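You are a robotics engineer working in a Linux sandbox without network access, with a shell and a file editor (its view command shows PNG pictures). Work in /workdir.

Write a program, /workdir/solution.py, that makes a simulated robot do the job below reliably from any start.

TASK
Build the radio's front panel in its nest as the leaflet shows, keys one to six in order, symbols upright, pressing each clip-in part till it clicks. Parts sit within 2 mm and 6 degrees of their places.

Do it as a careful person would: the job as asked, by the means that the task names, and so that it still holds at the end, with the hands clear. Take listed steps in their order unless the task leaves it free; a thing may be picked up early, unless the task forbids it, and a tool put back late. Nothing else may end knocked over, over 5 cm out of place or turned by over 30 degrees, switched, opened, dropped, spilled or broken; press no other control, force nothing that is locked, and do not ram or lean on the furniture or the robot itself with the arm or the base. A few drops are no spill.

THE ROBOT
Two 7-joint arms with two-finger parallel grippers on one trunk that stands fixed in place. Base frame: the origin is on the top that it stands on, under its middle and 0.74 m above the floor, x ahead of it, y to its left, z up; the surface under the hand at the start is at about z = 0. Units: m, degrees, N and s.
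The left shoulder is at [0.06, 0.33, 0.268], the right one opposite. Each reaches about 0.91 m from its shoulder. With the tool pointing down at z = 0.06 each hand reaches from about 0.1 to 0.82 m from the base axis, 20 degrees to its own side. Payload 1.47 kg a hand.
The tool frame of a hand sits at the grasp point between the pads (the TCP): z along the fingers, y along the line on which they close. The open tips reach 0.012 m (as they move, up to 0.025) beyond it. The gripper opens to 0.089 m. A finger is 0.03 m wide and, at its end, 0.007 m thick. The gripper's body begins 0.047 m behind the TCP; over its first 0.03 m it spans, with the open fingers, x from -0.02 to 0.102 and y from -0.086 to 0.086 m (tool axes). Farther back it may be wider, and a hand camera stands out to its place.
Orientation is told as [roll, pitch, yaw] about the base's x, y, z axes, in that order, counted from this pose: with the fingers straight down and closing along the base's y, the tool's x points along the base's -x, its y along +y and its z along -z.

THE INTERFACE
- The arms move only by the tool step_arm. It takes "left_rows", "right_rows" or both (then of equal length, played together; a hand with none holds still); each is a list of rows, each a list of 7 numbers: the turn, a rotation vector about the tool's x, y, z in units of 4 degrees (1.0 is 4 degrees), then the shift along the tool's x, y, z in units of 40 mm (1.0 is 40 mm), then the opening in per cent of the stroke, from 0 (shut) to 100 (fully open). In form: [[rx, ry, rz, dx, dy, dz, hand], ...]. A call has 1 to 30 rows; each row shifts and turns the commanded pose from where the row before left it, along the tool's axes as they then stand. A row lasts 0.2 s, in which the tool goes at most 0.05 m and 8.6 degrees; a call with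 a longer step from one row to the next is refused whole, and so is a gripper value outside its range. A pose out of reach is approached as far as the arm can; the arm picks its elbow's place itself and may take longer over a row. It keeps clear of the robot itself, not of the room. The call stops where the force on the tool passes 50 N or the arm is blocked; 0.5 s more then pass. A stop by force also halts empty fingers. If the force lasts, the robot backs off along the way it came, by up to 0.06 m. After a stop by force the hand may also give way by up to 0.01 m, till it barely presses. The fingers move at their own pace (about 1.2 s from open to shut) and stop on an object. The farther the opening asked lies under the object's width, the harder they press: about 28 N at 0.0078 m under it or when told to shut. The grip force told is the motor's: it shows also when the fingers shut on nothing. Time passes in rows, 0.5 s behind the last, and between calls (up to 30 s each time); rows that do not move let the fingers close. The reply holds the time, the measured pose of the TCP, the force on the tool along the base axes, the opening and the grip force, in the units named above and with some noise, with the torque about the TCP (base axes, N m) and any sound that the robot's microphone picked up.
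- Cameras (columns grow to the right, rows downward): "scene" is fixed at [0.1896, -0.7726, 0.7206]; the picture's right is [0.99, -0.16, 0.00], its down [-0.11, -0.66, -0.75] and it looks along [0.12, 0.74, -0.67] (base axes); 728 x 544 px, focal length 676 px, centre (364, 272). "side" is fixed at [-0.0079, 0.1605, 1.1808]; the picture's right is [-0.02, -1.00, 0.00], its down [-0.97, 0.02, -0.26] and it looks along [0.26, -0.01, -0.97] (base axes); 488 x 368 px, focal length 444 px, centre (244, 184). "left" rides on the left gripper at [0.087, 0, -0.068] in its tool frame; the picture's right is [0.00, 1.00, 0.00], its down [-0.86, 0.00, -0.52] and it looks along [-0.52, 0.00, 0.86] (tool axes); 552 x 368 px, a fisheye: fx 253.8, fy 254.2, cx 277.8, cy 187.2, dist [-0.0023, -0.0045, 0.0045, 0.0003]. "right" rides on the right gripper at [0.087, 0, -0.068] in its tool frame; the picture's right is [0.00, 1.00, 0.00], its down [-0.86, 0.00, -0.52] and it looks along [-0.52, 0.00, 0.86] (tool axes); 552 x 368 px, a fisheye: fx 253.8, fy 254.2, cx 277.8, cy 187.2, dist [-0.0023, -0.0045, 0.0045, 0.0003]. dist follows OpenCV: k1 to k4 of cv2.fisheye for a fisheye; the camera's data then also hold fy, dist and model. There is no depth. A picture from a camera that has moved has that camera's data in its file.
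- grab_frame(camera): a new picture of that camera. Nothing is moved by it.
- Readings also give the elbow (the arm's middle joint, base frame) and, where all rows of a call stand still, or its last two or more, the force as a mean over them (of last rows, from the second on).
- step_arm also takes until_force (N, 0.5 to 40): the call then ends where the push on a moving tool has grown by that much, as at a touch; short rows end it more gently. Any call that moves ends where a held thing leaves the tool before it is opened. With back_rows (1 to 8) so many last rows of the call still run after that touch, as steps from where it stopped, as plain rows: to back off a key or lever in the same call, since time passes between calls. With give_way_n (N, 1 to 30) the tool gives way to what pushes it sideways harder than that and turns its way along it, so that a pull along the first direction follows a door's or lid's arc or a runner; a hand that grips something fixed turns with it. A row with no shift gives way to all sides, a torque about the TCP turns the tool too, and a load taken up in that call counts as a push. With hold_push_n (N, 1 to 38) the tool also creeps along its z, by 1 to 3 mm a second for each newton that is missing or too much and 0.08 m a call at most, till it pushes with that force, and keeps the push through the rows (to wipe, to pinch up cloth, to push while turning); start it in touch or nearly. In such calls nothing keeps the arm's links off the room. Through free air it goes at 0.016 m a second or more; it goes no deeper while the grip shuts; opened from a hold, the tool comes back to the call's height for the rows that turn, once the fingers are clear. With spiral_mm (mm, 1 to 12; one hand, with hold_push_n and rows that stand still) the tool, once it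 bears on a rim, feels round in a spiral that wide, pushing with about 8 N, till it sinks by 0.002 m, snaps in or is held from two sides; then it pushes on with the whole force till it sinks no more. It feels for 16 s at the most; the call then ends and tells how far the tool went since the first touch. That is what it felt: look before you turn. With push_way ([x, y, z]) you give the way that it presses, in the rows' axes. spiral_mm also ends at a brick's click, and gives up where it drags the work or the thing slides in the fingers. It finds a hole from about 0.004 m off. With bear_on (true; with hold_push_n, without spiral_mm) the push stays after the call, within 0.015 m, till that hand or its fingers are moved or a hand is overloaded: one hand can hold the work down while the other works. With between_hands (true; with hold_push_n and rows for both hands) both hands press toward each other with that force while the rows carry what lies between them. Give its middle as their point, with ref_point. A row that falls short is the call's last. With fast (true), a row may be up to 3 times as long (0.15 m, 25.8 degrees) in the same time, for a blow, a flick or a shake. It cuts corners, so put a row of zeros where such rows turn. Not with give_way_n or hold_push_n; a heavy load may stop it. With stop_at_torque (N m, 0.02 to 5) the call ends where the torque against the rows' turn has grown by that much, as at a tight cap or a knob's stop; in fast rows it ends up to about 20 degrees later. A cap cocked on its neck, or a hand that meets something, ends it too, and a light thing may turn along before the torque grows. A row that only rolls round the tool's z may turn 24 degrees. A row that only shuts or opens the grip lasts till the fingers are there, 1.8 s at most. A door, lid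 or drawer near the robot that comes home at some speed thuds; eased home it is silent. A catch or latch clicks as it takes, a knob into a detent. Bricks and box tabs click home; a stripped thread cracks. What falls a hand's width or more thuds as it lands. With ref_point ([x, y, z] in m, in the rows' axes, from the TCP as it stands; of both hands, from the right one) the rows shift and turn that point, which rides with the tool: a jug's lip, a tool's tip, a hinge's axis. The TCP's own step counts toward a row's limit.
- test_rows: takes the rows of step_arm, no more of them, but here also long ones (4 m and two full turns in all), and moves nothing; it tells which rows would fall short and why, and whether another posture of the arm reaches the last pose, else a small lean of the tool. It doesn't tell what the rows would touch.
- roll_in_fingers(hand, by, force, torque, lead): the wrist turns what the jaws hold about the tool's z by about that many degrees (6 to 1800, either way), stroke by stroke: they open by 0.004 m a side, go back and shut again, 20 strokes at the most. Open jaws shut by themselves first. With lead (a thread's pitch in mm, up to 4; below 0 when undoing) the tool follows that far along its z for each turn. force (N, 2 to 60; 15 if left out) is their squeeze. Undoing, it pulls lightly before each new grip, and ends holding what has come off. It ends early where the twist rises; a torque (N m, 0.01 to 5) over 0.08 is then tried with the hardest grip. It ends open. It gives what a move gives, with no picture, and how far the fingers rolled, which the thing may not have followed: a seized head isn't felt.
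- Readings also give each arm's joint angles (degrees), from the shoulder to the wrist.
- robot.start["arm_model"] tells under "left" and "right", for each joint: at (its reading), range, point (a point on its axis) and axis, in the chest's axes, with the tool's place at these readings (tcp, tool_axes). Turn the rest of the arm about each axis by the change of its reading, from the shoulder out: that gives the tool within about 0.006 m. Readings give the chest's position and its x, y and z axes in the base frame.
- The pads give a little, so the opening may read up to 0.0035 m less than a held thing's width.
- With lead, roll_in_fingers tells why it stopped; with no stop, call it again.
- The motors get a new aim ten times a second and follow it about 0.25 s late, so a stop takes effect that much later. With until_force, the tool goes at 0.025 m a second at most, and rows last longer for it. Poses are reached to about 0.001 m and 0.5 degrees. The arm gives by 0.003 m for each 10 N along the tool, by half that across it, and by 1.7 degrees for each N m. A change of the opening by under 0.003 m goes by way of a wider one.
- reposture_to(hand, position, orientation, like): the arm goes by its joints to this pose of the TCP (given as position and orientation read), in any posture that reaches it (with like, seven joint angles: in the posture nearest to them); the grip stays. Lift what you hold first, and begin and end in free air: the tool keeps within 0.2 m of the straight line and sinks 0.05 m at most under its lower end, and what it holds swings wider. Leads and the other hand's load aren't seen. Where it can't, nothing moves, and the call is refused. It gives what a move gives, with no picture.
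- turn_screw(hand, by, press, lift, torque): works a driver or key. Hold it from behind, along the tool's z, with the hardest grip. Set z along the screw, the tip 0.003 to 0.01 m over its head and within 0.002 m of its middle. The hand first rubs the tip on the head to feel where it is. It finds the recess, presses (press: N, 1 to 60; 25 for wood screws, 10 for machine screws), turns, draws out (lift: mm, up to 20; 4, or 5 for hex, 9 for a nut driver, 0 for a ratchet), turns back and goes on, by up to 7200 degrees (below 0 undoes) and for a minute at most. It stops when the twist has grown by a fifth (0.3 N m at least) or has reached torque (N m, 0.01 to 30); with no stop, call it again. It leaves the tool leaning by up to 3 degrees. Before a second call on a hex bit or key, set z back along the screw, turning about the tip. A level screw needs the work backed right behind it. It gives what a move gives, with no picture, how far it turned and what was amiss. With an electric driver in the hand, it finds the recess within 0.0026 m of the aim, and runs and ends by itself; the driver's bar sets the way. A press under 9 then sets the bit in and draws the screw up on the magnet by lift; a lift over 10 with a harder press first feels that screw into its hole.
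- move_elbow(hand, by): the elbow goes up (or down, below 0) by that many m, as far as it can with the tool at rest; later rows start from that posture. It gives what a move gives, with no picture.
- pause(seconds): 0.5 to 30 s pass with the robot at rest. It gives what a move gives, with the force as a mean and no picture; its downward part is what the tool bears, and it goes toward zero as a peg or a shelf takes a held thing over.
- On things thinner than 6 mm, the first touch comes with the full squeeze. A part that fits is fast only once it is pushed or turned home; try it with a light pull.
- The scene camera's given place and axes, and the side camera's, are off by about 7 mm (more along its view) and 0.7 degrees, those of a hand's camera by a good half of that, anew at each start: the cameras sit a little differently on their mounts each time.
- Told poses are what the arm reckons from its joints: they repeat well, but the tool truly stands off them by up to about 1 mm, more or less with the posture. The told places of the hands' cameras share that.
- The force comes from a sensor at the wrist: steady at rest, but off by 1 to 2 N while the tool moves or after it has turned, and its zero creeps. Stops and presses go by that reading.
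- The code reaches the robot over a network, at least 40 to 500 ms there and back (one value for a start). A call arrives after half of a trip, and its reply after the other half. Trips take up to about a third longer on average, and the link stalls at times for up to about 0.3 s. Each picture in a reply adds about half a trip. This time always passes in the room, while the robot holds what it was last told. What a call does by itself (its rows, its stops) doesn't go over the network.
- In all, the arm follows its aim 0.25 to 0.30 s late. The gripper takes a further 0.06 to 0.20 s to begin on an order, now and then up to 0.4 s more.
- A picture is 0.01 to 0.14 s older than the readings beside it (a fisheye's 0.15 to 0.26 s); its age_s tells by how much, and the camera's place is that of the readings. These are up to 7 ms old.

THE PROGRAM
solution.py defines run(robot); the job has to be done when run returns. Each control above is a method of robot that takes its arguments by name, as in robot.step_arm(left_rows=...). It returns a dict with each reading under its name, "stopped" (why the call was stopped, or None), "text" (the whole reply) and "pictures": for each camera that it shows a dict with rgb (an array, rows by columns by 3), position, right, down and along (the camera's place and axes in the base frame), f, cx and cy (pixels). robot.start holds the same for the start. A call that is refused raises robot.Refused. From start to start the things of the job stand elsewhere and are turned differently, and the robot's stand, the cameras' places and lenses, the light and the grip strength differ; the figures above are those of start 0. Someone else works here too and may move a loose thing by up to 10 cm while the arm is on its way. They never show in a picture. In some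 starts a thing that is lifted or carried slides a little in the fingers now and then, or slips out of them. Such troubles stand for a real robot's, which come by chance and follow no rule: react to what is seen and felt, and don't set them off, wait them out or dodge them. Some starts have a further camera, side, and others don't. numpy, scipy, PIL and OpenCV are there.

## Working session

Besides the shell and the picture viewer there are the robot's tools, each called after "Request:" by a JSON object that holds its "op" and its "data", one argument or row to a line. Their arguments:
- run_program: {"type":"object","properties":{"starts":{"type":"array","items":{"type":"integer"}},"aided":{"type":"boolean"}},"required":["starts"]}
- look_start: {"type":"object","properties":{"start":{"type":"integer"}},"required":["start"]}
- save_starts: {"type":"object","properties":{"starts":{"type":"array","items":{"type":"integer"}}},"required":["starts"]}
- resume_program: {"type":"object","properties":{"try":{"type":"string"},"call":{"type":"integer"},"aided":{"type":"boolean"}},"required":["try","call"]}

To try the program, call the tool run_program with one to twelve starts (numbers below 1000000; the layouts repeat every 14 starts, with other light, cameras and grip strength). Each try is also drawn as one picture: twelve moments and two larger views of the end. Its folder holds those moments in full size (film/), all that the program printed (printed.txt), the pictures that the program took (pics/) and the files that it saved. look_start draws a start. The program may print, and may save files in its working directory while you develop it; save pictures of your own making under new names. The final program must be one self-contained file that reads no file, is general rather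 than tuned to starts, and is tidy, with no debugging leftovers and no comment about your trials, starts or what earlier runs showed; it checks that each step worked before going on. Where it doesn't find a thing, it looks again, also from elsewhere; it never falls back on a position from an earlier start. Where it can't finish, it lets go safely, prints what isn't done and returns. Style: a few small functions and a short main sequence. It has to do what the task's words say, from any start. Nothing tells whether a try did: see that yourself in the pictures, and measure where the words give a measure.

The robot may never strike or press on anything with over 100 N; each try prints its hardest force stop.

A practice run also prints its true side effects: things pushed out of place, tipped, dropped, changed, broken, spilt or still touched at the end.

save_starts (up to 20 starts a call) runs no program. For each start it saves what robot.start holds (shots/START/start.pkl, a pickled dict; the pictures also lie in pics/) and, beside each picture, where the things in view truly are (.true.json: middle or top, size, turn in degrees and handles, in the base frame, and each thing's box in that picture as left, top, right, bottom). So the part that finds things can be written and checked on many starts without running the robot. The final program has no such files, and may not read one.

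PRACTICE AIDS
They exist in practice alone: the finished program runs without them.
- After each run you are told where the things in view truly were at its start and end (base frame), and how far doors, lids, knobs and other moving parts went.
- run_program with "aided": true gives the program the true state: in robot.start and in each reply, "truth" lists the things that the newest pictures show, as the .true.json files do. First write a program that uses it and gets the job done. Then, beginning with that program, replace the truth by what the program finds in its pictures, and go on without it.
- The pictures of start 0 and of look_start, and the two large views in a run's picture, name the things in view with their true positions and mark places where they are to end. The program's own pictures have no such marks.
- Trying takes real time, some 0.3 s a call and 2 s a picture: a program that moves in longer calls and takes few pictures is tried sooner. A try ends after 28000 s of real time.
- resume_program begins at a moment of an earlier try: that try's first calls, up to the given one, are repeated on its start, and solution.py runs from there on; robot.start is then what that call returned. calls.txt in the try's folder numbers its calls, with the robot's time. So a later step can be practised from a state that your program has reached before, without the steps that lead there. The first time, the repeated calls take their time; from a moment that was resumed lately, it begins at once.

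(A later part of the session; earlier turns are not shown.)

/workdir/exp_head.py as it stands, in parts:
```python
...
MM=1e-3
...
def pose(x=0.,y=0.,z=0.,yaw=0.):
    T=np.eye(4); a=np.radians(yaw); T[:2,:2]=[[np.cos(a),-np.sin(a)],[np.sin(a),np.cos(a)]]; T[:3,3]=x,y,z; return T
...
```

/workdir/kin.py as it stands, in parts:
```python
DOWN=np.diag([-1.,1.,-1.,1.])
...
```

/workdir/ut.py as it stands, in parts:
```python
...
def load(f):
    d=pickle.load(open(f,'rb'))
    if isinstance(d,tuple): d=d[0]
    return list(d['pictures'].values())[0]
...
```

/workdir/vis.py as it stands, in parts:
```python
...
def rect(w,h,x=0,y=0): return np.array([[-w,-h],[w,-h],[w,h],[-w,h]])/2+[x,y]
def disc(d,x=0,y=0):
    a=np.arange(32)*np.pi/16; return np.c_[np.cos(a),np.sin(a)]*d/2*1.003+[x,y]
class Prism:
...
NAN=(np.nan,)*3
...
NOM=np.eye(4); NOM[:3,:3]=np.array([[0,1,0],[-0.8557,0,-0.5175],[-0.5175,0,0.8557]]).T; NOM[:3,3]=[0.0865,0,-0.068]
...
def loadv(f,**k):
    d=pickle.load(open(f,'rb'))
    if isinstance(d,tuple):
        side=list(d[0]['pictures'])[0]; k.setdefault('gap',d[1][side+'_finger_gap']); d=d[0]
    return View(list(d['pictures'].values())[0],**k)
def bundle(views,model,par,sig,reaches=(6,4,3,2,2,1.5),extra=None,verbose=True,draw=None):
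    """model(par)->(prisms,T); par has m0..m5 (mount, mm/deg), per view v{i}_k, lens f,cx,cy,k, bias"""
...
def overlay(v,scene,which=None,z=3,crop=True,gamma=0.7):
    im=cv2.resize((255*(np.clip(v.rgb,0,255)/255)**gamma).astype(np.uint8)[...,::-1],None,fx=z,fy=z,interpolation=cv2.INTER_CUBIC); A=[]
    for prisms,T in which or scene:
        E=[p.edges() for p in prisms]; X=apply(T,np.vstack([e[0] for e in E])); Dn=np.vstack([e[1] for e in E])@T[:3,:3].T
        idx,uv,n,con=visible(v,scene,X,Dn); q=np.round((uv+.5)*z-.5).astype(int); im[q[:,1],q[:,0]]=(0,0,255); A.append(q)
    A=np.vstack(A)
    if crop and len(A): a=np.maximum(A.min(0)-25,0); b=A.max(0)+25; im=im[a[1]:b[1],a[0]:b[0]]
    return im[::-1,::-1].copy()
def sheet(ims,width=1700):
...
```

Request:
{"op": "run_program", "data": {
  "starts": [28],
  "aided": true
}}

```text
start 28: the program ran to its end; ended at 301 s after 213 calls; force stops 0; side effects: none; picture: runs/007_start28/film.png
truly, at the start (base frame, m): white light guide middle [0.39, -0.192, 0.012], turned -108.0 degrees; silver knob ring middle [0.168, 0.331, 0.004], turned -47.0 degrees; silver knob ring middle [0.135, 0.424, 0.004], turned -3.0 degrees; display middle [0.408, 0.137, 0.007], turned 68.0 degrees; number one key middle [0.149, -0.005, 0.01], turned -47.0 degrees; number two key middle [0.434, 0.045, 0.01], turned -74.0 degrees; number three key middle [0.205, -0.154, 0.01], turned -109.0 degrees; number four key middle [0.2, 0.01, 0.01], turned -120.0 degrees; number five key middle [0.291, -0.115, 0.01], turned -72.0 degrees; number six key middle [0.244, -0.078, 0.01], turned -91.0 degrees; red power key middle [0.175, -0.052, 0.01], turned -65.0 degrees; blue eject key middle [0.174, -0.232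, 0.01], turned 47.0 degrees; black bezel middle [0.398, 0.531, 0.009], turned 180.0 degrees; silver slot trim middle [0.361, 0.382, 0.006], turned 56.0 degrees; black fascia knob middle [0.156, 0.078, 0.01], turned 6.0 degrees; black fascia knob middle [0.4, -0.369, 0.01], turned -71.0 degrees
truly, at the end (base frame, m): white light guide middle [0.39, -0.192, 0.012], turned -108.0 degrees; silver knob ring middle [0.168, 0.331, 0.004], turned -47.0 degrees; silver knob ring middle [0.135, 0.424, 0.004], turned -3.0 degrees; display middle [0.408, 0.137, 0.007], turned 68.0 degrees; number one key middle [0.149, -0.005, 0.01], turned -47.0 degrees; number two key middle [0.434, 0.045, 0.01], turned -74.0 degrees; number three key middle [0.205, -0.154, 0.01], turned -109.0 degrees; number four key middle [0.2, 0.01, 0.01], turned -120.0 degrees; number five key middle [0.291, -0.115, 0.01], turned -72.0 degrees; number six key middle [0.244, -0.078, 0.01], turned -91.0 degrees; red power key middle [0.175, -0.052, 0.01], turned -65.0 degrees; blue eject key middle [0.174, -0.232, 0.01], turned 47.0 degrees; black bezel middle [0.398, 0.531, 0.009], turned 180.0 degrees; silver slot trim middle [0.361, 0.382, 0.006], turned 56.0 degrees; black fascia knob middle [0.156, 0.078, 0.01], turned 6.0 degrees; black fascia knob middle [0.4, -0.369, 0.01], turned -71.0 degrees
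touch right 0.33 -0.3 90 [0.3302, -0.2998, 0.0254] [-0.1, -0.2, 90.2] [0.1, -0.2, 0.1]
touch right 0.33 -0.3 180 [0.3299, -0.3002, 0.0254] [0.1, 0.0, 179.9] [-0.2, -0.1, 0.3]
touch right 0.33 -0.3 -90 [0.3299, -0.3, 0.0253] [0.1, 0.0, -90.1] [0.0, -0.1, 0.3]
touch right 0.6 -0.3 90 [0.6004, -0.3004, 0.0251] [0.2, 0.0, 90.2] [-0.4, 0.1, 0.5]
touch right 0.6 -0.3 -90 [0.6, -0.3002, 0.0251] [0.1, 0.0, -90.1] [-0.2, 0.1, 0.6]
touch right 0.3 -0.03 0 [0.3002, -0.0303, 0.0254] [-0.1, 0.0, 0.0] [-0.2, -0.2, 0.6]
REFUSED it found no way there; nothing moved
REFUSED it found no way there; nothing moved
REFUSED it found no way there; nothing moved
REFUSED it found no way there; nothing moved
REFUSED it found no way there; nothing moved
REFUSED it found no way there; nothing moved
touch left 0.13 0.17 0 [0.1298, 0.1694, 0.0311] [0.0, 0.0, 0.0] [0.0, 0.1, 0.1]
touch left 0.3 -0.03 0 [0.2995, -0.0304, 0.0253] [0.1, -0.2, 0.2] [0.1, 0.0, 0.4]
touch left 0.3 -0.03 180 [0.2998, -0.0297, 0.0251] [0.1, 0.0, 179.8] [-0.2, 0.1, 0.7]
REFUSED it found no way there; nothing moved
touch left 0.6 0.45 90 [0.6005, 0.4501, 0.0252] [0.0, 0.0, 90.0] [-0.2, -0.2, 0.5]
touch left 0.25 0.68 90 [0.2507, 0.68, 0.0252] [0.0, -0.2, 89.9] [0.0, -0.4, 0.0]
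touch left 0.25 0.68 -90 [0.2502, 0.68, 0.0251] [-0.1, 0.0, -90.0] [0.0, 0.0, 0.4]
```

```bash
cd /workdir; ls runs/007_start28/*.pkl | xargs -n1 basename | tr '\n' ' '; cat > m9.py <<'E'
from vis import *
import m3,os
exec(open('kin.py').read())
np.set_printoptions(suppress=True,precision=2,linewidth=200)
N=pickle.load(open('nestpar.pkl','rb')); N={k:v for k,v in N.items() if '_' not in k and k[0]!='m' and k not in('f','fy','cx','cy','k')}
D='runs/007_start28/'
def tool(d,s):
    T=np.eye(4); T[:3,:3]=Rot.from_euler('xyz',d[s+'_orientation'],degrees=True).as_matrix(); T[:3,3]=d[s+'_position']; return T@DOWN
def lv(n,mode='tool'):
    v=loadv(D+n+'.pkl'); d,l=pickle.load(open(D+n+'.pkl','rb')); s=list(d['pictures'])[0]; v.g=s[0].upper(); v.q=l[s+'_joint angles']
    if mode=='tool': v.told=tool(l,s)@NOM
    return v
if __name__=='__main__':
  for mode in('cam','tool'):
    V=[lv(f'{s}{j}',mode) for s in('right','left') for j in range(8) if os.path.exists(D+f'{s}{j}.pkl')]
    sig=dict(x=10,y=10,z=5,yaw=2); sig.update({f'{g}m{k}':4 if k<3 else .5 for g in'LR' for k in range(6)})
    par,_=bundle(V,m3.nest,dict(N,Lcx=-.5,Lcy=-.5,Rcx=-.5,Rcy=-.5),sig,(10,6,4,2),verbose=False)
    sig.update({f'v{i}_{k}':0.3 if k<3 else 0.08 for i in range(len(V)) for k in range(6)}); sig.update({g+k:v for g in'LR' for k,v in dict(f=2,fy=1,cx=2,cy=2,k=0.01,bias=0.3).items()})
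    par,sd=bundle(V,m3.nest,par,sig,(2,1.5))
    E=np.array([[par[f'v{i}_{k}'] for k in range(6)] for i in range(len(V))]); print(mode,'rms',E.std(0))
    print(np.array([np.r_[v.T[:3,:3]@e[:3],v.T[:3,:3]@e[3:]] for v,e in zip(V,E)]).T)
    pickle.dump(par,open(f'par28{mode}.pkl','wb'))
E
python3 m9.py
```

```text
bezel_0.pkl bezel_1.pkl bezel_2.pkl bezel_3.pkl bezel_4.pkl bezel_5.pkl disp_0.pkl disp_1.pkl disp_2.pkl eject_0.pkl eject_1.pkl keys2_0.pkl keys2_1.pkl keys2_2.pkl keys_0.pkl keys_1.pkl keys_2.pkl left0.pkl left1.pkl left2.pkl left3.pkl left4.pkl left5.pkl left6.pkl left7.pkl right0.pkl right1.pkl right2.pkl right3.pkl right4.pkl right5.pkl right6.pkl right7.pkl ring_1.pkl two_0.pkl two_1.pkl two_2.pkl 2 28353 med|e| 0.193
1.5 27766 med|e| 0.182
{'x': 287.55, 'y': 169.83, 'z': 0.06, 'yaw': -90.04, 'Lm0': 3.95, 'Lm1': 1.69, 'Lm2': -1.94, 'Lm3': -0.28, 'Lm4': -0.45, 'Lm5': 0.03, 'Rm0': 1.34, 'Rm1': -0.56, 'Rm2': 0.48, 'Rm3': 0.27, 'Rm4': -0.14, 'Rm5': 0.09, 'Lf': 0.19, 'Lfy': -0.28, 'Lcx': 0.1, 'Lcy': 0.17, 'Lk': -0.0, 'Lbias': 0.24, 'Rf': -0.08, 'Rfy': -0.38, 'Rcx': -0.68, 'Rcy': -0.56, 'Rk': -0.0, 'Rbias': 0.23}
cam rms [0.33 0.17 0.25 0.05 0.06 0.05]
[[-0.29 -0.26  0.01  0.15  0.06  0.11  0.12 -0.23 -0.03  0.03 -0.03  0.04 -0.03  0.26 -0.02  0.1 ]
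 [-0.12 -0.15 -0.28 -0.62 -0.5  -0.39 -0.36 -0.24  0.13  0.3   0.28  0.45  0.26  0.39  0.54  0.31]
 [-0.06  0.32 -0.05 -0.27 -0.22  0.1   0.07  0.23  0.01 -0.21 -0.13 -0.41  0.01  0.05  0.11  0.45]
 [-0.03 -0.05  0.03 -0.08 -0.01 -0.06 -0.05 -0.06  0.09  0.06  0.09  0.01  0.06  0.13  0.03  0.08]
 [-0.05 -0.    0.03 -0.03  0.03 -0.01 -0.01 -0.08  0.06  0.07  0.03  0.01 -0.02  0.1  -0.04  0.02]
 [-0.06  0.03 -0.08  0.04  0.05  0.03  0.03  0.02 -0.02 -0.05 -0.07  0.02  0.05  0.01  0.01  0.03]]
2 28343 med|e| 0.191
1.5 27794 med|e| 0.182
{'x': 287.2, 'y': 170.06, 'z': -0.1, 'yaw': -90.1, 'Lm0': 3.98, 'Lm1': 1.43, 'Lm2': -2.19, 'Lm3': -0.21, 'Lm4': -0.48, 'Lm5': 0.04, 'Rm0': 1.62, 'Rm1': -0.92, 'Rm2': 0.9, 'Rm3': 0.25, 'Rm4': -0.15, 'Rm5': 0.15, 'Lf': 0.43, 'Lfy': -0.28, 'Lcx': 0.17, 'Lcy': 0.05, 'Lk': -0.0, 'Lbias': 0.23, 'Rf': -0.15, 'Rfy': -0.37, 'Rcx': -0.59, 'Rcy': -0.47, 'Rk': 0.0, 'Rbias': 0.23}
tool rms [0.11 0.14 0.21 0.07 0.04 0.04]
[[-0.33 -0.09  0.09  0.26  0.14  0.1   0.12 -0.19  0.03  0.06 -0.16  0.06 -0.19  0.07 -0.01  0.02]
 [ 0.01  0.1  -0.07 -0.23 -0.12  0.   -0.03 -0.02 -0.14  0.01  0.2  -0.08  0.11 -0.04  0.19  0.11]
 [ 0.06  0.07 -0.25 -0.27 -0.14  0.05  0.01  0.41  0.05 -0.09 -0.02 -0.34  0.15 -0.16  0.06  0.4 ]
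 [-0.04 -0.07 -0.01 -0.03  0.02 -0.04 -0.03 -0.02  0.08  0.02  0.05 -0.06  0.    0.05 -0.03  0.03]
 [-0.11 -0.05 -0.06 -0.08 -0.07 -0.1  -0.09 -0.11 -0.    0.03 -0.04 -0.05 -0.05  0.04 -0.12  0.01]
 [-0.07  0.04 -0.07  0.04  0.03  0.01  0.01  0.04 -0.02 -0.05 -0.08 -0.    0.06  0.01  0.02  0.05]]
```

```bash
cd /workdir; cat > m10.py <<'E'
from m9 import *
V=[lv(f'{s}{j}') for s in('right','left') for j in range(8)]
par=pickle.load(open('par28tool.pkl','rb')); par={k:v for k,v in par.items() if '_' not in k}
for g in'LR': par.update({g+'f':0,g+'fy':0,g+'k':0})
par['z']=0
sig={k:2 for k in N if k not in('z','rx','ry','bias')}; sig.update({f'{g}m{k}':4 if k<3 else .5 for g in'LR' for k in range(6)})
sig.update({f'v{i}_{k}':0.1 if k<3 else 0.04 for i in range(len(V)) for k in range(6)}); sig.update({g+k:v for g in'LR' for k,v in dict(f=1,fy=1,cx=2,cy=2,bias=0.3).items()})
par,sd=bundle(V,m3.nest,par,sig,(2,1.5,1.5)); pickle.dump(par,open('par28b.pkl','wb'))
print(np.array([[par[f'v{i}_{k}'] for k in range(6)] for i in range(len(V))]).std(0))
cam={k:v for k,v in par.items() if k[0] in'LR'}
def go(names,model,p,fixed=(),reaches=(4,3,2,1.5),z=4,gamma=.7,show=(0,1)):
    B=[lv(n) for n in names]; q,_=bundle(B,model,{**cam,**p},dict(x=2,y=2,yaw=2),(4,3),verbose=False)
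    sig={k:2 for k in p if k not in fixed}; sig.update({f'v{i}_{k}':0.1 if k<3 else 0.04 for i in range(len(B)) for k in range(6)})
    q,_=bundle(B,model,q,sig,reaches,verbose=False); print(names[0],{k:round(float(q[k]),2) for k in p})
    return [overlay(B[i],[model(q)],z=z,gamma=gamma) for i in show if i<len(B)]
P=lambda p:pose(p['x']*MM,p['y']*MM,0,p['yaw'])
ims=go([f'disp_{j}' for j in range(3)],lambda p:([Prism(rect(p['w'],p['h']),0,p['t'],(170,170,170),NAN),Prism(rect(p['sw'],p['sh'],0,p['sy']),p['t'],p['t']+.05,(40,45,85)),Prism(rect(p['ow'],p['oh'],0,p['oy']),p['t'],p['t']+.05,(210,110,50))],P(p)),dict(x=408,y=137,yaw=68,w=100,h=44,t=14,sw=94,sh=35,sy=1.5,ow=38,oh=4,oy=-19))
key=lambda c:lambda p:([Prism(rect(p['w'],p['h']),0,p['t']-1.2,c),Prism(rect(p['w']-2.4,p['h']-2.4),p['t']-1.2,p['t'],c)],P(p))
ims+=go([f'two_{j}' for j in range(3)],key((35,35,38)),dict(x=434,y=45,yaw=-74,w=16,h=14,t=19),z=6)
ims+=go([f'keys_{j}' for j in range(3)]+[f'keys2_{j}' for j in range(3)],key((160,35,35)),dict(x=175,y=-52,yaw=-65,w=28,h=16,t=19),z=6)
ims+=go([f'eject_{j}' for j in range(2)]+[f'keys2_{j}' for j in range(3)],key((30,55,130)),dict(x=174,y=-232,yaw=47,w=22,h=16,t=19),z=6)
ims+=go(['ring_1','left6','left7','left5','left4'],lambda p:([Prism(disc(p['d']),0,8,(200,200,200),NAN,holes=[disc(p['di'])]),Prism(disc(40),0,p['t'],(170,170,170),NAN,holes=[disc(p['dh'])])],P(p)),dict(x=168,y=331,yaw=0,d=41,di=34,dh=15,t=2),z=6,show=(0,1,2,3,4),gamma=1)
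K=(35,33,38)
def bezel(p):
    g=p.get
    return [Prism(rect(g('w'),g('h')),0,g('t'),K,holes=[rect(g('dw'),g('dh'),0,g('dy')),rect(g('kw'),g('kh'),0,g('ky')),rect(g('pw'),g('ph'),-g('px'),g('py')),rect(g('ew'),g('ph'),g('px'),g('py')),disc(g('d'),g('sx'),g('sy')),disc(g('d'),-g('sx'),g('sy'))]),
      Prism(rect(g('rw'),g('rh'),0,g('ry')),g('t'),g('rz'),K,(15,15,15)),Prism(rect(g('gw')+2*g('gt'),g('gh')+2*g('gt'),0,g('gy')),g('t'),g('gz'),K,(15,15,15),holes=[rect(g('gw'),g('gh'),0,g('gy'))])],P(p)
ims+=go([f'bezel_{j}' for j in range(6)],bezel,dict(x=398,y=531,yaw=180,w=243,h=132,t=5,dw=101.6,dh=45.6,dy=16,kw=128,kh=16,ky=-46,pw=30,ph=18,px=92,py=20,ew=24,d=16,sx=96,sy=-32,rw=80,rh=12,ry=-22,rz=17,gw=137,gh=11,gy=53,gz=10,gt=2),z=2,gamma=.5,show=(0,4))
cv2.imwrite('v/a.png',sheet(ims,1800))
E
python3 m10.py
```

```text
2 28290 med|e| 0.187
1.5 27834 med|e| 0.176
1.5 27563 med|e| 0.174
{'x': 286.97, 'y': 170.08, 'yaw': -90.05, 'zb': 20.33, 'bw': 273.6, 'bh': 162.91, 'bz': 11.29, 'hw': 242.6, 'hh': 131.72, 'iw': 234.65, 'ih': 125.0, 'hz': 28.79, 'dw': 100.91, 'dh': 44.93, 'dy': 16.01, 'dz': 27.65, 'dt': 2.24, 'pw': 29.39, 'ph': 17.37, 'px': -91.89, 'py': 19.99, 'pz': 26.19, 'kt': 1.94, 'ew': 23.44, 'ex': 91.92, 'ey': 19.98, 'kp': 21.94, 'kw': 17.46, 'kh': 15.53, 'kx': 0.03, 'ky': -45.93, 'kz': 26.18, 'Lm0': 4.0, 'Lm1': 1.17, 'Lm2': -1.35, 'Lm3': -0.17, 'Lm4': -0.49, 'Lm5': 0.01, 'Rm0': 1.69, 'Rm1': -1.22, 'Rm2': 1.45, 'Rm3': 0.23, 'Rm4': -0.06, 'Rm5': 0.11, 'Lf': -0.12, 'Lfy': -0.24, 'Lcx': 0.09, 'Lcy': -0.35, 'Lbias': 0.35, 'Rf': -0.24, 'Rfy': -0.32, 'Rcx': -0.13, 'Rcy': -0.65, 'Rbias': 0.33}
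[0.05 0.06 0.14 0.03 0.03 0.03]
disp_0 {'x': 408.23, 'y': 137.23, 'yaw': 68.26, 'w': 97.56, 'h': 42.74, 't': 13.66, 'sw': 94.31, 'sh': 33.18, 'sy': 2.1, 'ow': 40.21, 'oh': 4.44, 'oy': -18.01}
two_0 {'x': 434.05, 'y': 45.53, 'yaw': -74.34, 'w': 16.28, 'h': 14.26, 't': 18.25}
keys_0 {'x': 175.1, 'y': -51.49, 'yaw': -64.79, 'w': 27.99, 'h': 16.08, 't': 18.93}
eject_0 {'x': 174.39, 'y': -231.73, 'yaw': 46.88, 'w': 22.27, 'h': 16.33, 't': 18.63}
ring_1 {'x': 167.83, 'y': 331.6, 'yaw': -1.45, 'd': 40.83, 'di': 35.25, 'dh': 16.75, 't': 2.24}
bezel_0 {'x': 398.3, 'y': 531.27, 'yaw': 179.58, 'w': 243.73, 'h': 132.39, 't': 5.63, 'dw': 101.69, 'dh': 45.74, 'dy': 16.0, 'kw': 127.88, 'kh': 15.69, 'ky': -46.01, 'pw': 29.63, 'ph': 17.51, 'px': 92.07, 'py': 20.01, 'ew': 23.58, 'd': 16.59, 'sx': 96.19, 'sy': -31.97, 'rw': 80.12, 'rh': 12.25, 'ry': -22.03, 'rz': 15.49, 'gw': 136.24, 'gh': 10.05, 'gy': 53.07, 'gz': 9.9, 'gt': 2.82}
```

View /workdir/v/a.png

```text
read_image /workdir/v/a.png failed: ret.returncode=1, ret.stderr=b'convert: the picture is 3312x6127 pixels; each side may be at most 4096\n'
```

```bash
cd /workdir && ls -la && cat vis.py && cat kin.py
```

```text
total 132
drwxr-xr-x  7 agent agent 4096 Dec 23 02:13 .
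drwxr-xr-x 22 root  root  4096 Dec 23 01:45 ..
-rw-r--r--  1 agent agent 3895 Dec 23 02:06 exp_head.py
-rw-r--r--  1 agent agent 1970 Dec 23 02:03 kin.py
-rw-r--r--  1 agent agent 1651 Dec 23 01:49 lib0.py
-rw-r--r--  1 agent agent  313 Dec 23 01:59 m1.py
-rw-r--r--  1 agent agent 3209 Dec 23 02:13 m10.py
-rw-r--r--  1 agent agent  564 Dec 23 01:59 m2.py
-rw-r--r--  1 agent agent 2218 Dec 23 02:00 m3.py
-rw-r--r--  1 agent agent 1885 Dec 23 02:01 m4.py
-rw-r--r--  1 agent agent 1203 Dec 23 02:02 m5.py
-rw-r--r--  1 agent agent 2411 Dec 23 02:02 m6.py
-rw-r--r--  1 agent agent  703 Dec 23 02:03 m7.py
-rw-r--r--  1 agent agent 1473 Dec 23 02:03 m8.py
-rw-r--r--  1 agent agent 1478 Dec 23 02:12 m9.py
-rw-r--r--  1 agent agent 3760 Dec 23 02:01 nestpar.pkl
-rw-r--r--  1 agent agent 4047 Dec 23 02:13 par28b.pkl
-rw-r--r--  1 agent agent 4098 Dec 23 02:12 par28cam.pkl
-rw-r--r--  1 agent agent 4098 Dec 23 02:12 par28tool.pkl
drwxr-xr-x  2 agent agent 4096 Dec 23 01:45 pics
drwxr-xr-x  7 agent agent 4096 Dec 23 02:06 runs
drwxr-xr-x 26 agent agent 4096 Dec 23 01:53 shots
-rw-r--r--  1 agent agent 5589 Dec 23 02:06 solution.py
drwxr-xr-x  3 agent agent 4096 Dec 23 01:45 start0
-rw-r--r--  1 agent agent  760 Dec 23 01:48 tr.py
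-rw-r--r--  1 agent agent 2395 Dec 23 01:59 ut.py
drwxr-xr-x  2 agent agent 4096 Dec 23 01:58 v
-rw-r--r--  1 agent agent 8816 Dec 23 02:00 vis.py
import numpy as np, cv2, pickle
from scipy.spatial.transform import Rotation as Rot
MM=1e-3
inv=np.linalg.inv
def pose(x=0.,y=0.,z=0.,yaw=0.):
    T=np.eye(4); a=np.radians(yaw); T[:2,:2]=[[np.cos(a),-np.sin(a)],[np.sin(a),np.cos(a)]]; T[:3,3]=x,y,z; return T
def twist(v):
    T=np.eye(4); T[:3,:3]=cv2.Rodrigues(np.array(v[3:6],float))[0]; T[:3,3]=v[:3]; return T
def apply(T,p): return p@T[:3,:3].T+T[:3,3]
def rect(w,h,x=0,y=0): return np.array([[-w,-h],[w,-h],[w,h],[-w,h]])/2+[x,y]
def disc(d,x=0,y=0):
    a=np.arange(32)*np.pi/16; return np.c_[np.cos(a),np.sin(a)]*d/2*1.003+[x,y]
class Prism:
    def __init__(s,outline,z0,z1,top,side=None,holes=(),n=None):
        s.loops=[np.asarray(l)*MM for l in (outline,*holes)]; s.z=np.array([z0,z1])*MM
        s.top=np.array(top,float); s.side=np.array(top if side is None else side,float)
    def edges(s,counts=None):
        P=[];D=[];C=[];k=0
        for l in s.loops:
            for a,b in zip(l,np.roll(l,-1,0)):
                segs=[(np.r_[a,s.z[1]],np.r_[b,s.z[1]])]
                if np.ptp(s.z)>0.3*MM: segs+=[(np.r_[a,s.z[0]],np.r_[b,s.z[0]]),(np.r_[a,s.z[0]],np.r_[a,s.z[1]])]
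                for p,q in segs:
                    L=np.linalg.norm(q-p); n=counts[k] if counts else int(np.ceil(L/(1.5*MM))); k+=1; C.append(n)
                    P.append(p+(q-p)*((np.arange(n)+.5)/n)[:,None]); D.append(np.tile((q-p)/L,(n,1)))
        return np.vstack(P),np.vstack(D),C
    def cast(s,o,d):
        def span(l):
            e=np.roll(l,-1,0)-l; n=np.c_[e[:,1],-e[:,0]]
            den=d[:,:2]@n.T+1e-15; t=np.sum(n*(l-o[:2]),1)/den
            return np.where(den<0,t,-9).max(1),np.where(den>0,t,9).min(1)
        tz=np.sort((s.z-o[2])/(d[:,2:]+1e-15),1)
        a,b=span(s.loops[0]); t=np.maximum(a,tz[:,0]); end=np.minimum(b,tz[:,1])
        for l in s.loops[1:]:
            a,b=span(l); t=np.where((a<t)&(t<b),b,t)
        return np.where((t<end)&(t>0),t,np.inf),t==tz[:,0]
NAN=(np.nan,)*3
TABLE=(85,120,155)
def trace(scene,o,d):
    depth=np.full(len(d),np.inf); col=np.tile(np.array(TABLE,float),(len(d),1))
    for prisms,T in scene:
        Ti=inv(T); oo=apply(Ti,o); dd=d@Ti[:3,:3].T
        for p in prisms:
            t,top=p.cast(oo,dd); m=t<depth; depth[m]=t[m]; col[m]=np.where(top[m,None],p.top,p.side)
    return depth,col
NOM=np.eye(4); NOM[:3,:3]=np.array([[0,1,0],[-0.8557,0,-0.5175],[-0.5175,0,0.8557]]).T; NOM[:3,3]=[0.0865,0,-0.068]
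def tip(gap): return np.interp(gap,[0.02,0.0359,0.0489,0.0667,0.0888],[0.025,0.0242,0.0229,0.0192,0.0121])
def fingers(gap,m=1.5):
    g=gap/2/MM; t=tip(gap)/MM
    return [Prism(rect(w+2*m,th+2*m,0,s*(g+th/2)),z0+t,z1+t+m,NAN) for s in(-1,1) for w,th,z0,z1 in((30,7,-45,0),(32,13,-45,-13),(36,90,-100,-35))]
class View:
    def __init__(s,p,gap=0.0888,mount=None):
        s.p=p; s.rgb=p['rgb'].astype(np.float32); s.gap=gap
        s.told=np.eye(4); u,_,vt=np.linalg.svd(np.array([p['right'],p['down'],p['along']]).T); s.told[:3,:3]=u@vt; s.told[:3,3]=p['position']
        s.T=s.told if mount is None else s.told@mount
        s.f=np.array([p['f'],p.get('fy',p['f'])]); s.c=np.array([p['cx'],p['cy']]); s.k=np.array(p['dist'])
        s.hand=[(fingers(gap),s.told@inv(NOM))]
    def lens(s,c):
        r=np.hypot(c[...,0],c[...,1])+1e-12; th=np.arctan2(r,c[...,2]); k=s.k; q=th*th
        return s.c+s.f*c[...,:2]*(th*(1+q*(k[0]+q*(k[1]+q*(k[2]+q*k[3]))))/r)[...,None]
    def project(s,X): return s.lens(apply(inv(s.T),X))
    def rays(s,uv):
        x=(uv-s.c)/s.f; td=np.linalg.norm(x,axis=-1,keepdims=True)+1e-12; th=td; k=s.k
        for _ in range(4): q=th*th; th=td/(1+q*(k[0]+q*(k[1]+q*(k[2]+q*k[3]))))
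        return np.concatenate([x/td*np.sin(th),np.cos(th)],-1)@s.T[:3,:3].T
    def inside(s,uv):
        h,w=s.rgb.shape[:2]
        return (uv[...,0]>4)&(uv[...,0]<w-5)&(uv[...,1]>4)&(uv[...,1]<h-5)&(np.linalg.norm(uv-s.c,axis=-1)<0.48*w)
    def sample(s,uv):
        uv=uv.astype(np.float32); return cv2.remap(s.rgb,uv[...,0],uv[...,1],cv2.INTER_CUBIC)
def visible(v,scene,X,Dn):
    uv=v.project(X); t=v.project(X+1e-5*Dn)-uv; t/=np.linalg.norm(t,axis=1,keepdims=True)+1e-12; n=np.c_[-t[:,1],t[:,0]]
    idx=np.flatnonzero(v.inside(uv)); uv,n=uv[idx],n[idx]
    off=np.array([-1.5,-0.03,0.03,1.5])
    d,c=trace(scene+v.hand,v.T[:3,3],v.rays(uv[:,None]+off[:,None]*n[:,None]).reshape(-1,2) if 0 else v.rays((uv[:,None]+off[:,None]*n[:,None]).reshape(-1,2)))
    d=d.reshape(-1,4); c=c.reshape(-1,4,3); con=c[:,2]-c[:,1]
    dist=np.linalg.norm(X[idx]-v.T[:3,3],axis=1)
    ok=(np.linalg.norm(con,axis=1)>25)&(d[:,1:3].min(1)>dist-0.5*MM)&(abs(c[:,0]-c[:,1]).sum(1)+abs(c[:,3]-c[:,2]).sum(1)<1)
    return idx[ok],uv[ok],n[ok],con[ok]/np.linalg.norm(con[ok],axis=1,keepdims=True)
def search(v,uv,n,con,reach):
    s=np.arange(-reach-0.5,reach+0.51,0.25)
    if not len(uv): return uv,np.zeros(0)
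    prof=np.einsum('nsc,nc->ns',v.sample(uv[:,None]+s[:,None]*n[:,None]),con)
    g=prof[:,4:]-prof[:,:-4]; s=s[2:-2]
    i=np.argmax(g,1); ok=(i>0)&(i<len(s)-1); i=np.clip(i,1,len(s)-2); r=np.arange(len(i))
    a,b,c=g[r,i-1],g[r,i],g[r,i+1]
    off=s[i]+0.125*np.clip((a-c)/(a-2*b+c-1e-9),-1,1)
    return uv+off[:,None]*n,np.where(ok,b,0)
def loadv(f,**k):
    d=pickle.load(open(f,'rb'))
    if isinstance(d,tuple):
        side=list(d[0]['pictures'])[0]; k.setdefault('gap',d[1][side+'_finger_gap']); d=d[0]
    return View(list(d['pictures'].values())[0],**k)
def bundle(views,model,par,sig,reaches=(6,4,3,2,2,1.5),extra=None,verbose=True,draw=None):
    """model(par)->(prisms,T); par has m0..m5 (mount, mm/deg), per view v{i}_k, lens f,cx,cy,k, bias"""
    par=dict(par); names=[k for k in sig]; 
    for k in names: par.setdefault(k,0.)
    p0=dict(par); U=np.r_[[MM]*3,[np.pi/180]*3]
    def setup(par):
        for i,v in enumerate(views):
            g=getattr(v,'g','')
            v.T=v.told@twist(U*[par.get(f'{g}m{k}',0) for k in range(6)])@twist(U*[par.get(f'v{i}_{k}',0) for k in range(6)])
            v.f=np.array([v.p['f'],v.p['fy']])+par.get(g+'f',0)+[0,par.get(g+'fy',0)]; v.c=np.array([v.p['cx']+par.get(g+'cx',0),v.p['cy']+par.get(g+'cy',0)]); v.k=np.array(v.p['dist'])+[par.get(g+'k',0),0,0,0]
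    for reach in reaches:
        setup(par); prisms,T=model(par); E=[p.edges() for p in prisms]; counts=[e[2] for e in E]
        X=apply(T,np.vstack([e[0] for e in E])); Dn=np.vstack([e[1] for e in E])@T[:3,:3].T
        obs=[]
        for v in views:
            idx,uv,n,con=visible(v,[(prisms,T)]+(extra or []),X,Dn); q,g=search(v,uv,n,con,reach); m=g>4
            obs.append((idx[m],q[m],n[m],np.minimum(g[m]/20,1),np.sign(con[m].sum(1))))
        X0=X
        def res(par,same=False):
            setup(par)
            if same: X=X0
            else:
                prisms,T=model(par); X=apply(T,np.vstack([p.edges(c)[0] for p,c in zip(prisms,counts)]))
            return np.concatenate([np.sum((v.project(X[i])-q)*n,1)-sg*par.get(getattr(v,'g','')+'bias',0) for v,(i,q,n,w,sg) in zip(views,obs)])
        W=np.concatenate([o[3] for o in obs]); r=res(par)
        J=np.array([(res({**par,k:par[k]+sig[k]*1e-3},k[0]=='v' and '_' in k)-r)/1e-3 for k in names]).T
        cur=np.array([(par[k]-p0[k])/sig[k] for k in names]); dx=np.zeros(len(names))
        for it in range(8):
            e=r+J@dx; w=W/(1+(e/(reach/4))**2)**(1 if it<2 else 2)/0.5**2
            H=J.T@(J*w[:,None])+np.eye(len(names)); dx=-np.linalg.solve(H,J.T@(w*r)+cur)
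        for k,d in zip(names,dx): par[k]+=d*sig[k]
        e=r+J@dx
        if verbose: print(reach,len(r),'med|e|',np.median(abs(e)).round(3))
    setup(par); sd=dict(zip(names,np.sqrt(np.diag(inv(H)))*[sig[k] for k in names]))
    if verbose: print({k:(round(float(par[k]),2)) for k in names if not(k[0]=='v' and '_' in k)})
    return par,sd
def overlay(v,scene,which=None,z=3,crop=True,gamma=0.7):
    im=cv2.resize((255*(np.clip(v.rgb,0,255)/255)**gamma).astype(np.uint8)[...,::-1],None,fx=z,fy=z,interpolation=cv2.INTER_CUBIC); A=[]
    for prisms,T in which or scene:
        E=[p.edges() for p in prisms]; X=apply(T,np.vstack([e[0] for e in E])); Dn=np.vstack([e[1] for e in E])@T[:3,:3].T
        idx,uv,n,con=visible(v,scene,X,Dn); q=np.round((uv+.5)*z-.5).astype(int); im[q[:,1],q[:,0]]=(0,0,255); A.append(q)
    A=np.vstack(A)
    if crop and len(A): a=np.maximum(A.min(0)-25,0); b=A.max(0)+25; im=im[a[1]:b[1],a[0]:b[0]]
    return im[::-1,::-1].copy()
def sheet(ims,width=1700):
    rows=[[]]
    for i in ims:
        if rows[-1] and sum(j.shape[1] for j in rows[-1])+i.shape[1]>width: rows.append([])
        rows[-1].append(i)
    W=max(sum(j.shape[1] for j in r) for r in rows); out=[]
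    for r in rows:
        h=max(j.shape[0] for j in r); a=np.hstack([np.pad(j,((0,h-j.shape[0]),(0,0),(0,0))) for j in r]); out.append(np.pad(a,((0,0),(0,W-a.shape[1]),(0,0))))
    return np.vstack(out)
DOWN=np.diag([-1.,1.,-1.,1.])
def turn(axis,deg):
    v=np.zeros(6); v[3+'xyz'.index(axis)]=np.radians(deg); return twist(v)
def rotvec(R): return cv2.Rodrigues(np.ascontiguousarray(R[:3,:3]))[0].ravel()
class Chain:
    def __init__(s,start,side):
        m=start['arm_model'][side]; C=np.array(start['chest axes']).T; o=np.array(start['chest position'])
        s.at=np.array(m['at']); s.range=np.array(m['range']); s.point=np.array(m['point'])@C.T+o; a=np.array(m['axis'])@C.T; s.axis=a/np.linalg.norm(a,axis=1,keepdims=True)
        s.tool=np.eye(4); s.tool[:3,:3]=C@np.array(m['tool_axes']).T; s.tool[:3,3]=C@m['tcp']+o
        s.K=np.cross(np.eye(3),s.axis[:,None]); s.K2=s.K@s.K
    def frames(s,q):
        a=np.radians(q-s.at)[:,None,None]; F=np.tile(np.eye(4),(7,1,1))
        F[:,:3,:3]+=np.sin(a)*s.K+(1-np.cos(a))*s.K2
        F[:,:3,3]=s.point-np.einsum('nij,nj->ni',F[:,:3,:3],s.point)
        for i in range(1,7): F[i]=F[i-1]@F[i]
        return F
    def fk(s,q): return s.frames(np.array(q,float))[6]@s.tool
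    def ik(s,T,q,free=(0,1,3,4,5,6)):
        q=np.array(q,float); free=list(free)
        for _ in range(40):
            F=s.frames(q); E=F[6]@s.tool
            e=np.r_[T[:3,3]-E[:3,3],0.2*rotvec(T[:3,:3]@E[:3,:3].T)]
            if np.linalg.norm(e)<2e-4: return (q-s.range.mean(1)+180)%360-180+s.range.mean(1)
            ax=np.einsum('nij,nj->ni',F[:,:3,:3],s.axis); pt=np.einsum('nij,nj->ni',F[:,:3,:3],s.point)+F[:,:3,3]
            J=np.c_[np.cross(ax,E[:3,3]-pt),0.2*ax][free].T
            d=np.degrees(J.T@np.linalg.solve(J@J.T+1e-4*np.eye(6),e)); q[free]+=d*min(1,25/abs(d).max())
        return None
    def planar(s,T):
        q=np.array([0,0,0,110,0,70,0.]); E=s.fk(q); b=s.point[0]
        az=lambda p:np.degrees(np.arctan2(p[1],p[0]))
        q[0]=(az(T[:3,3]-b)-az(E[:3,3]-b))*np.sign(s.axis[0,2]); E=s.fk(q); F=s.frames(q)
        q[6]=(az(T[:3,1])-az(E[:3,1]))*np.sign((F[6][:3,:3]@s.axis[6])[2])
        return s.ik(T,q)
```

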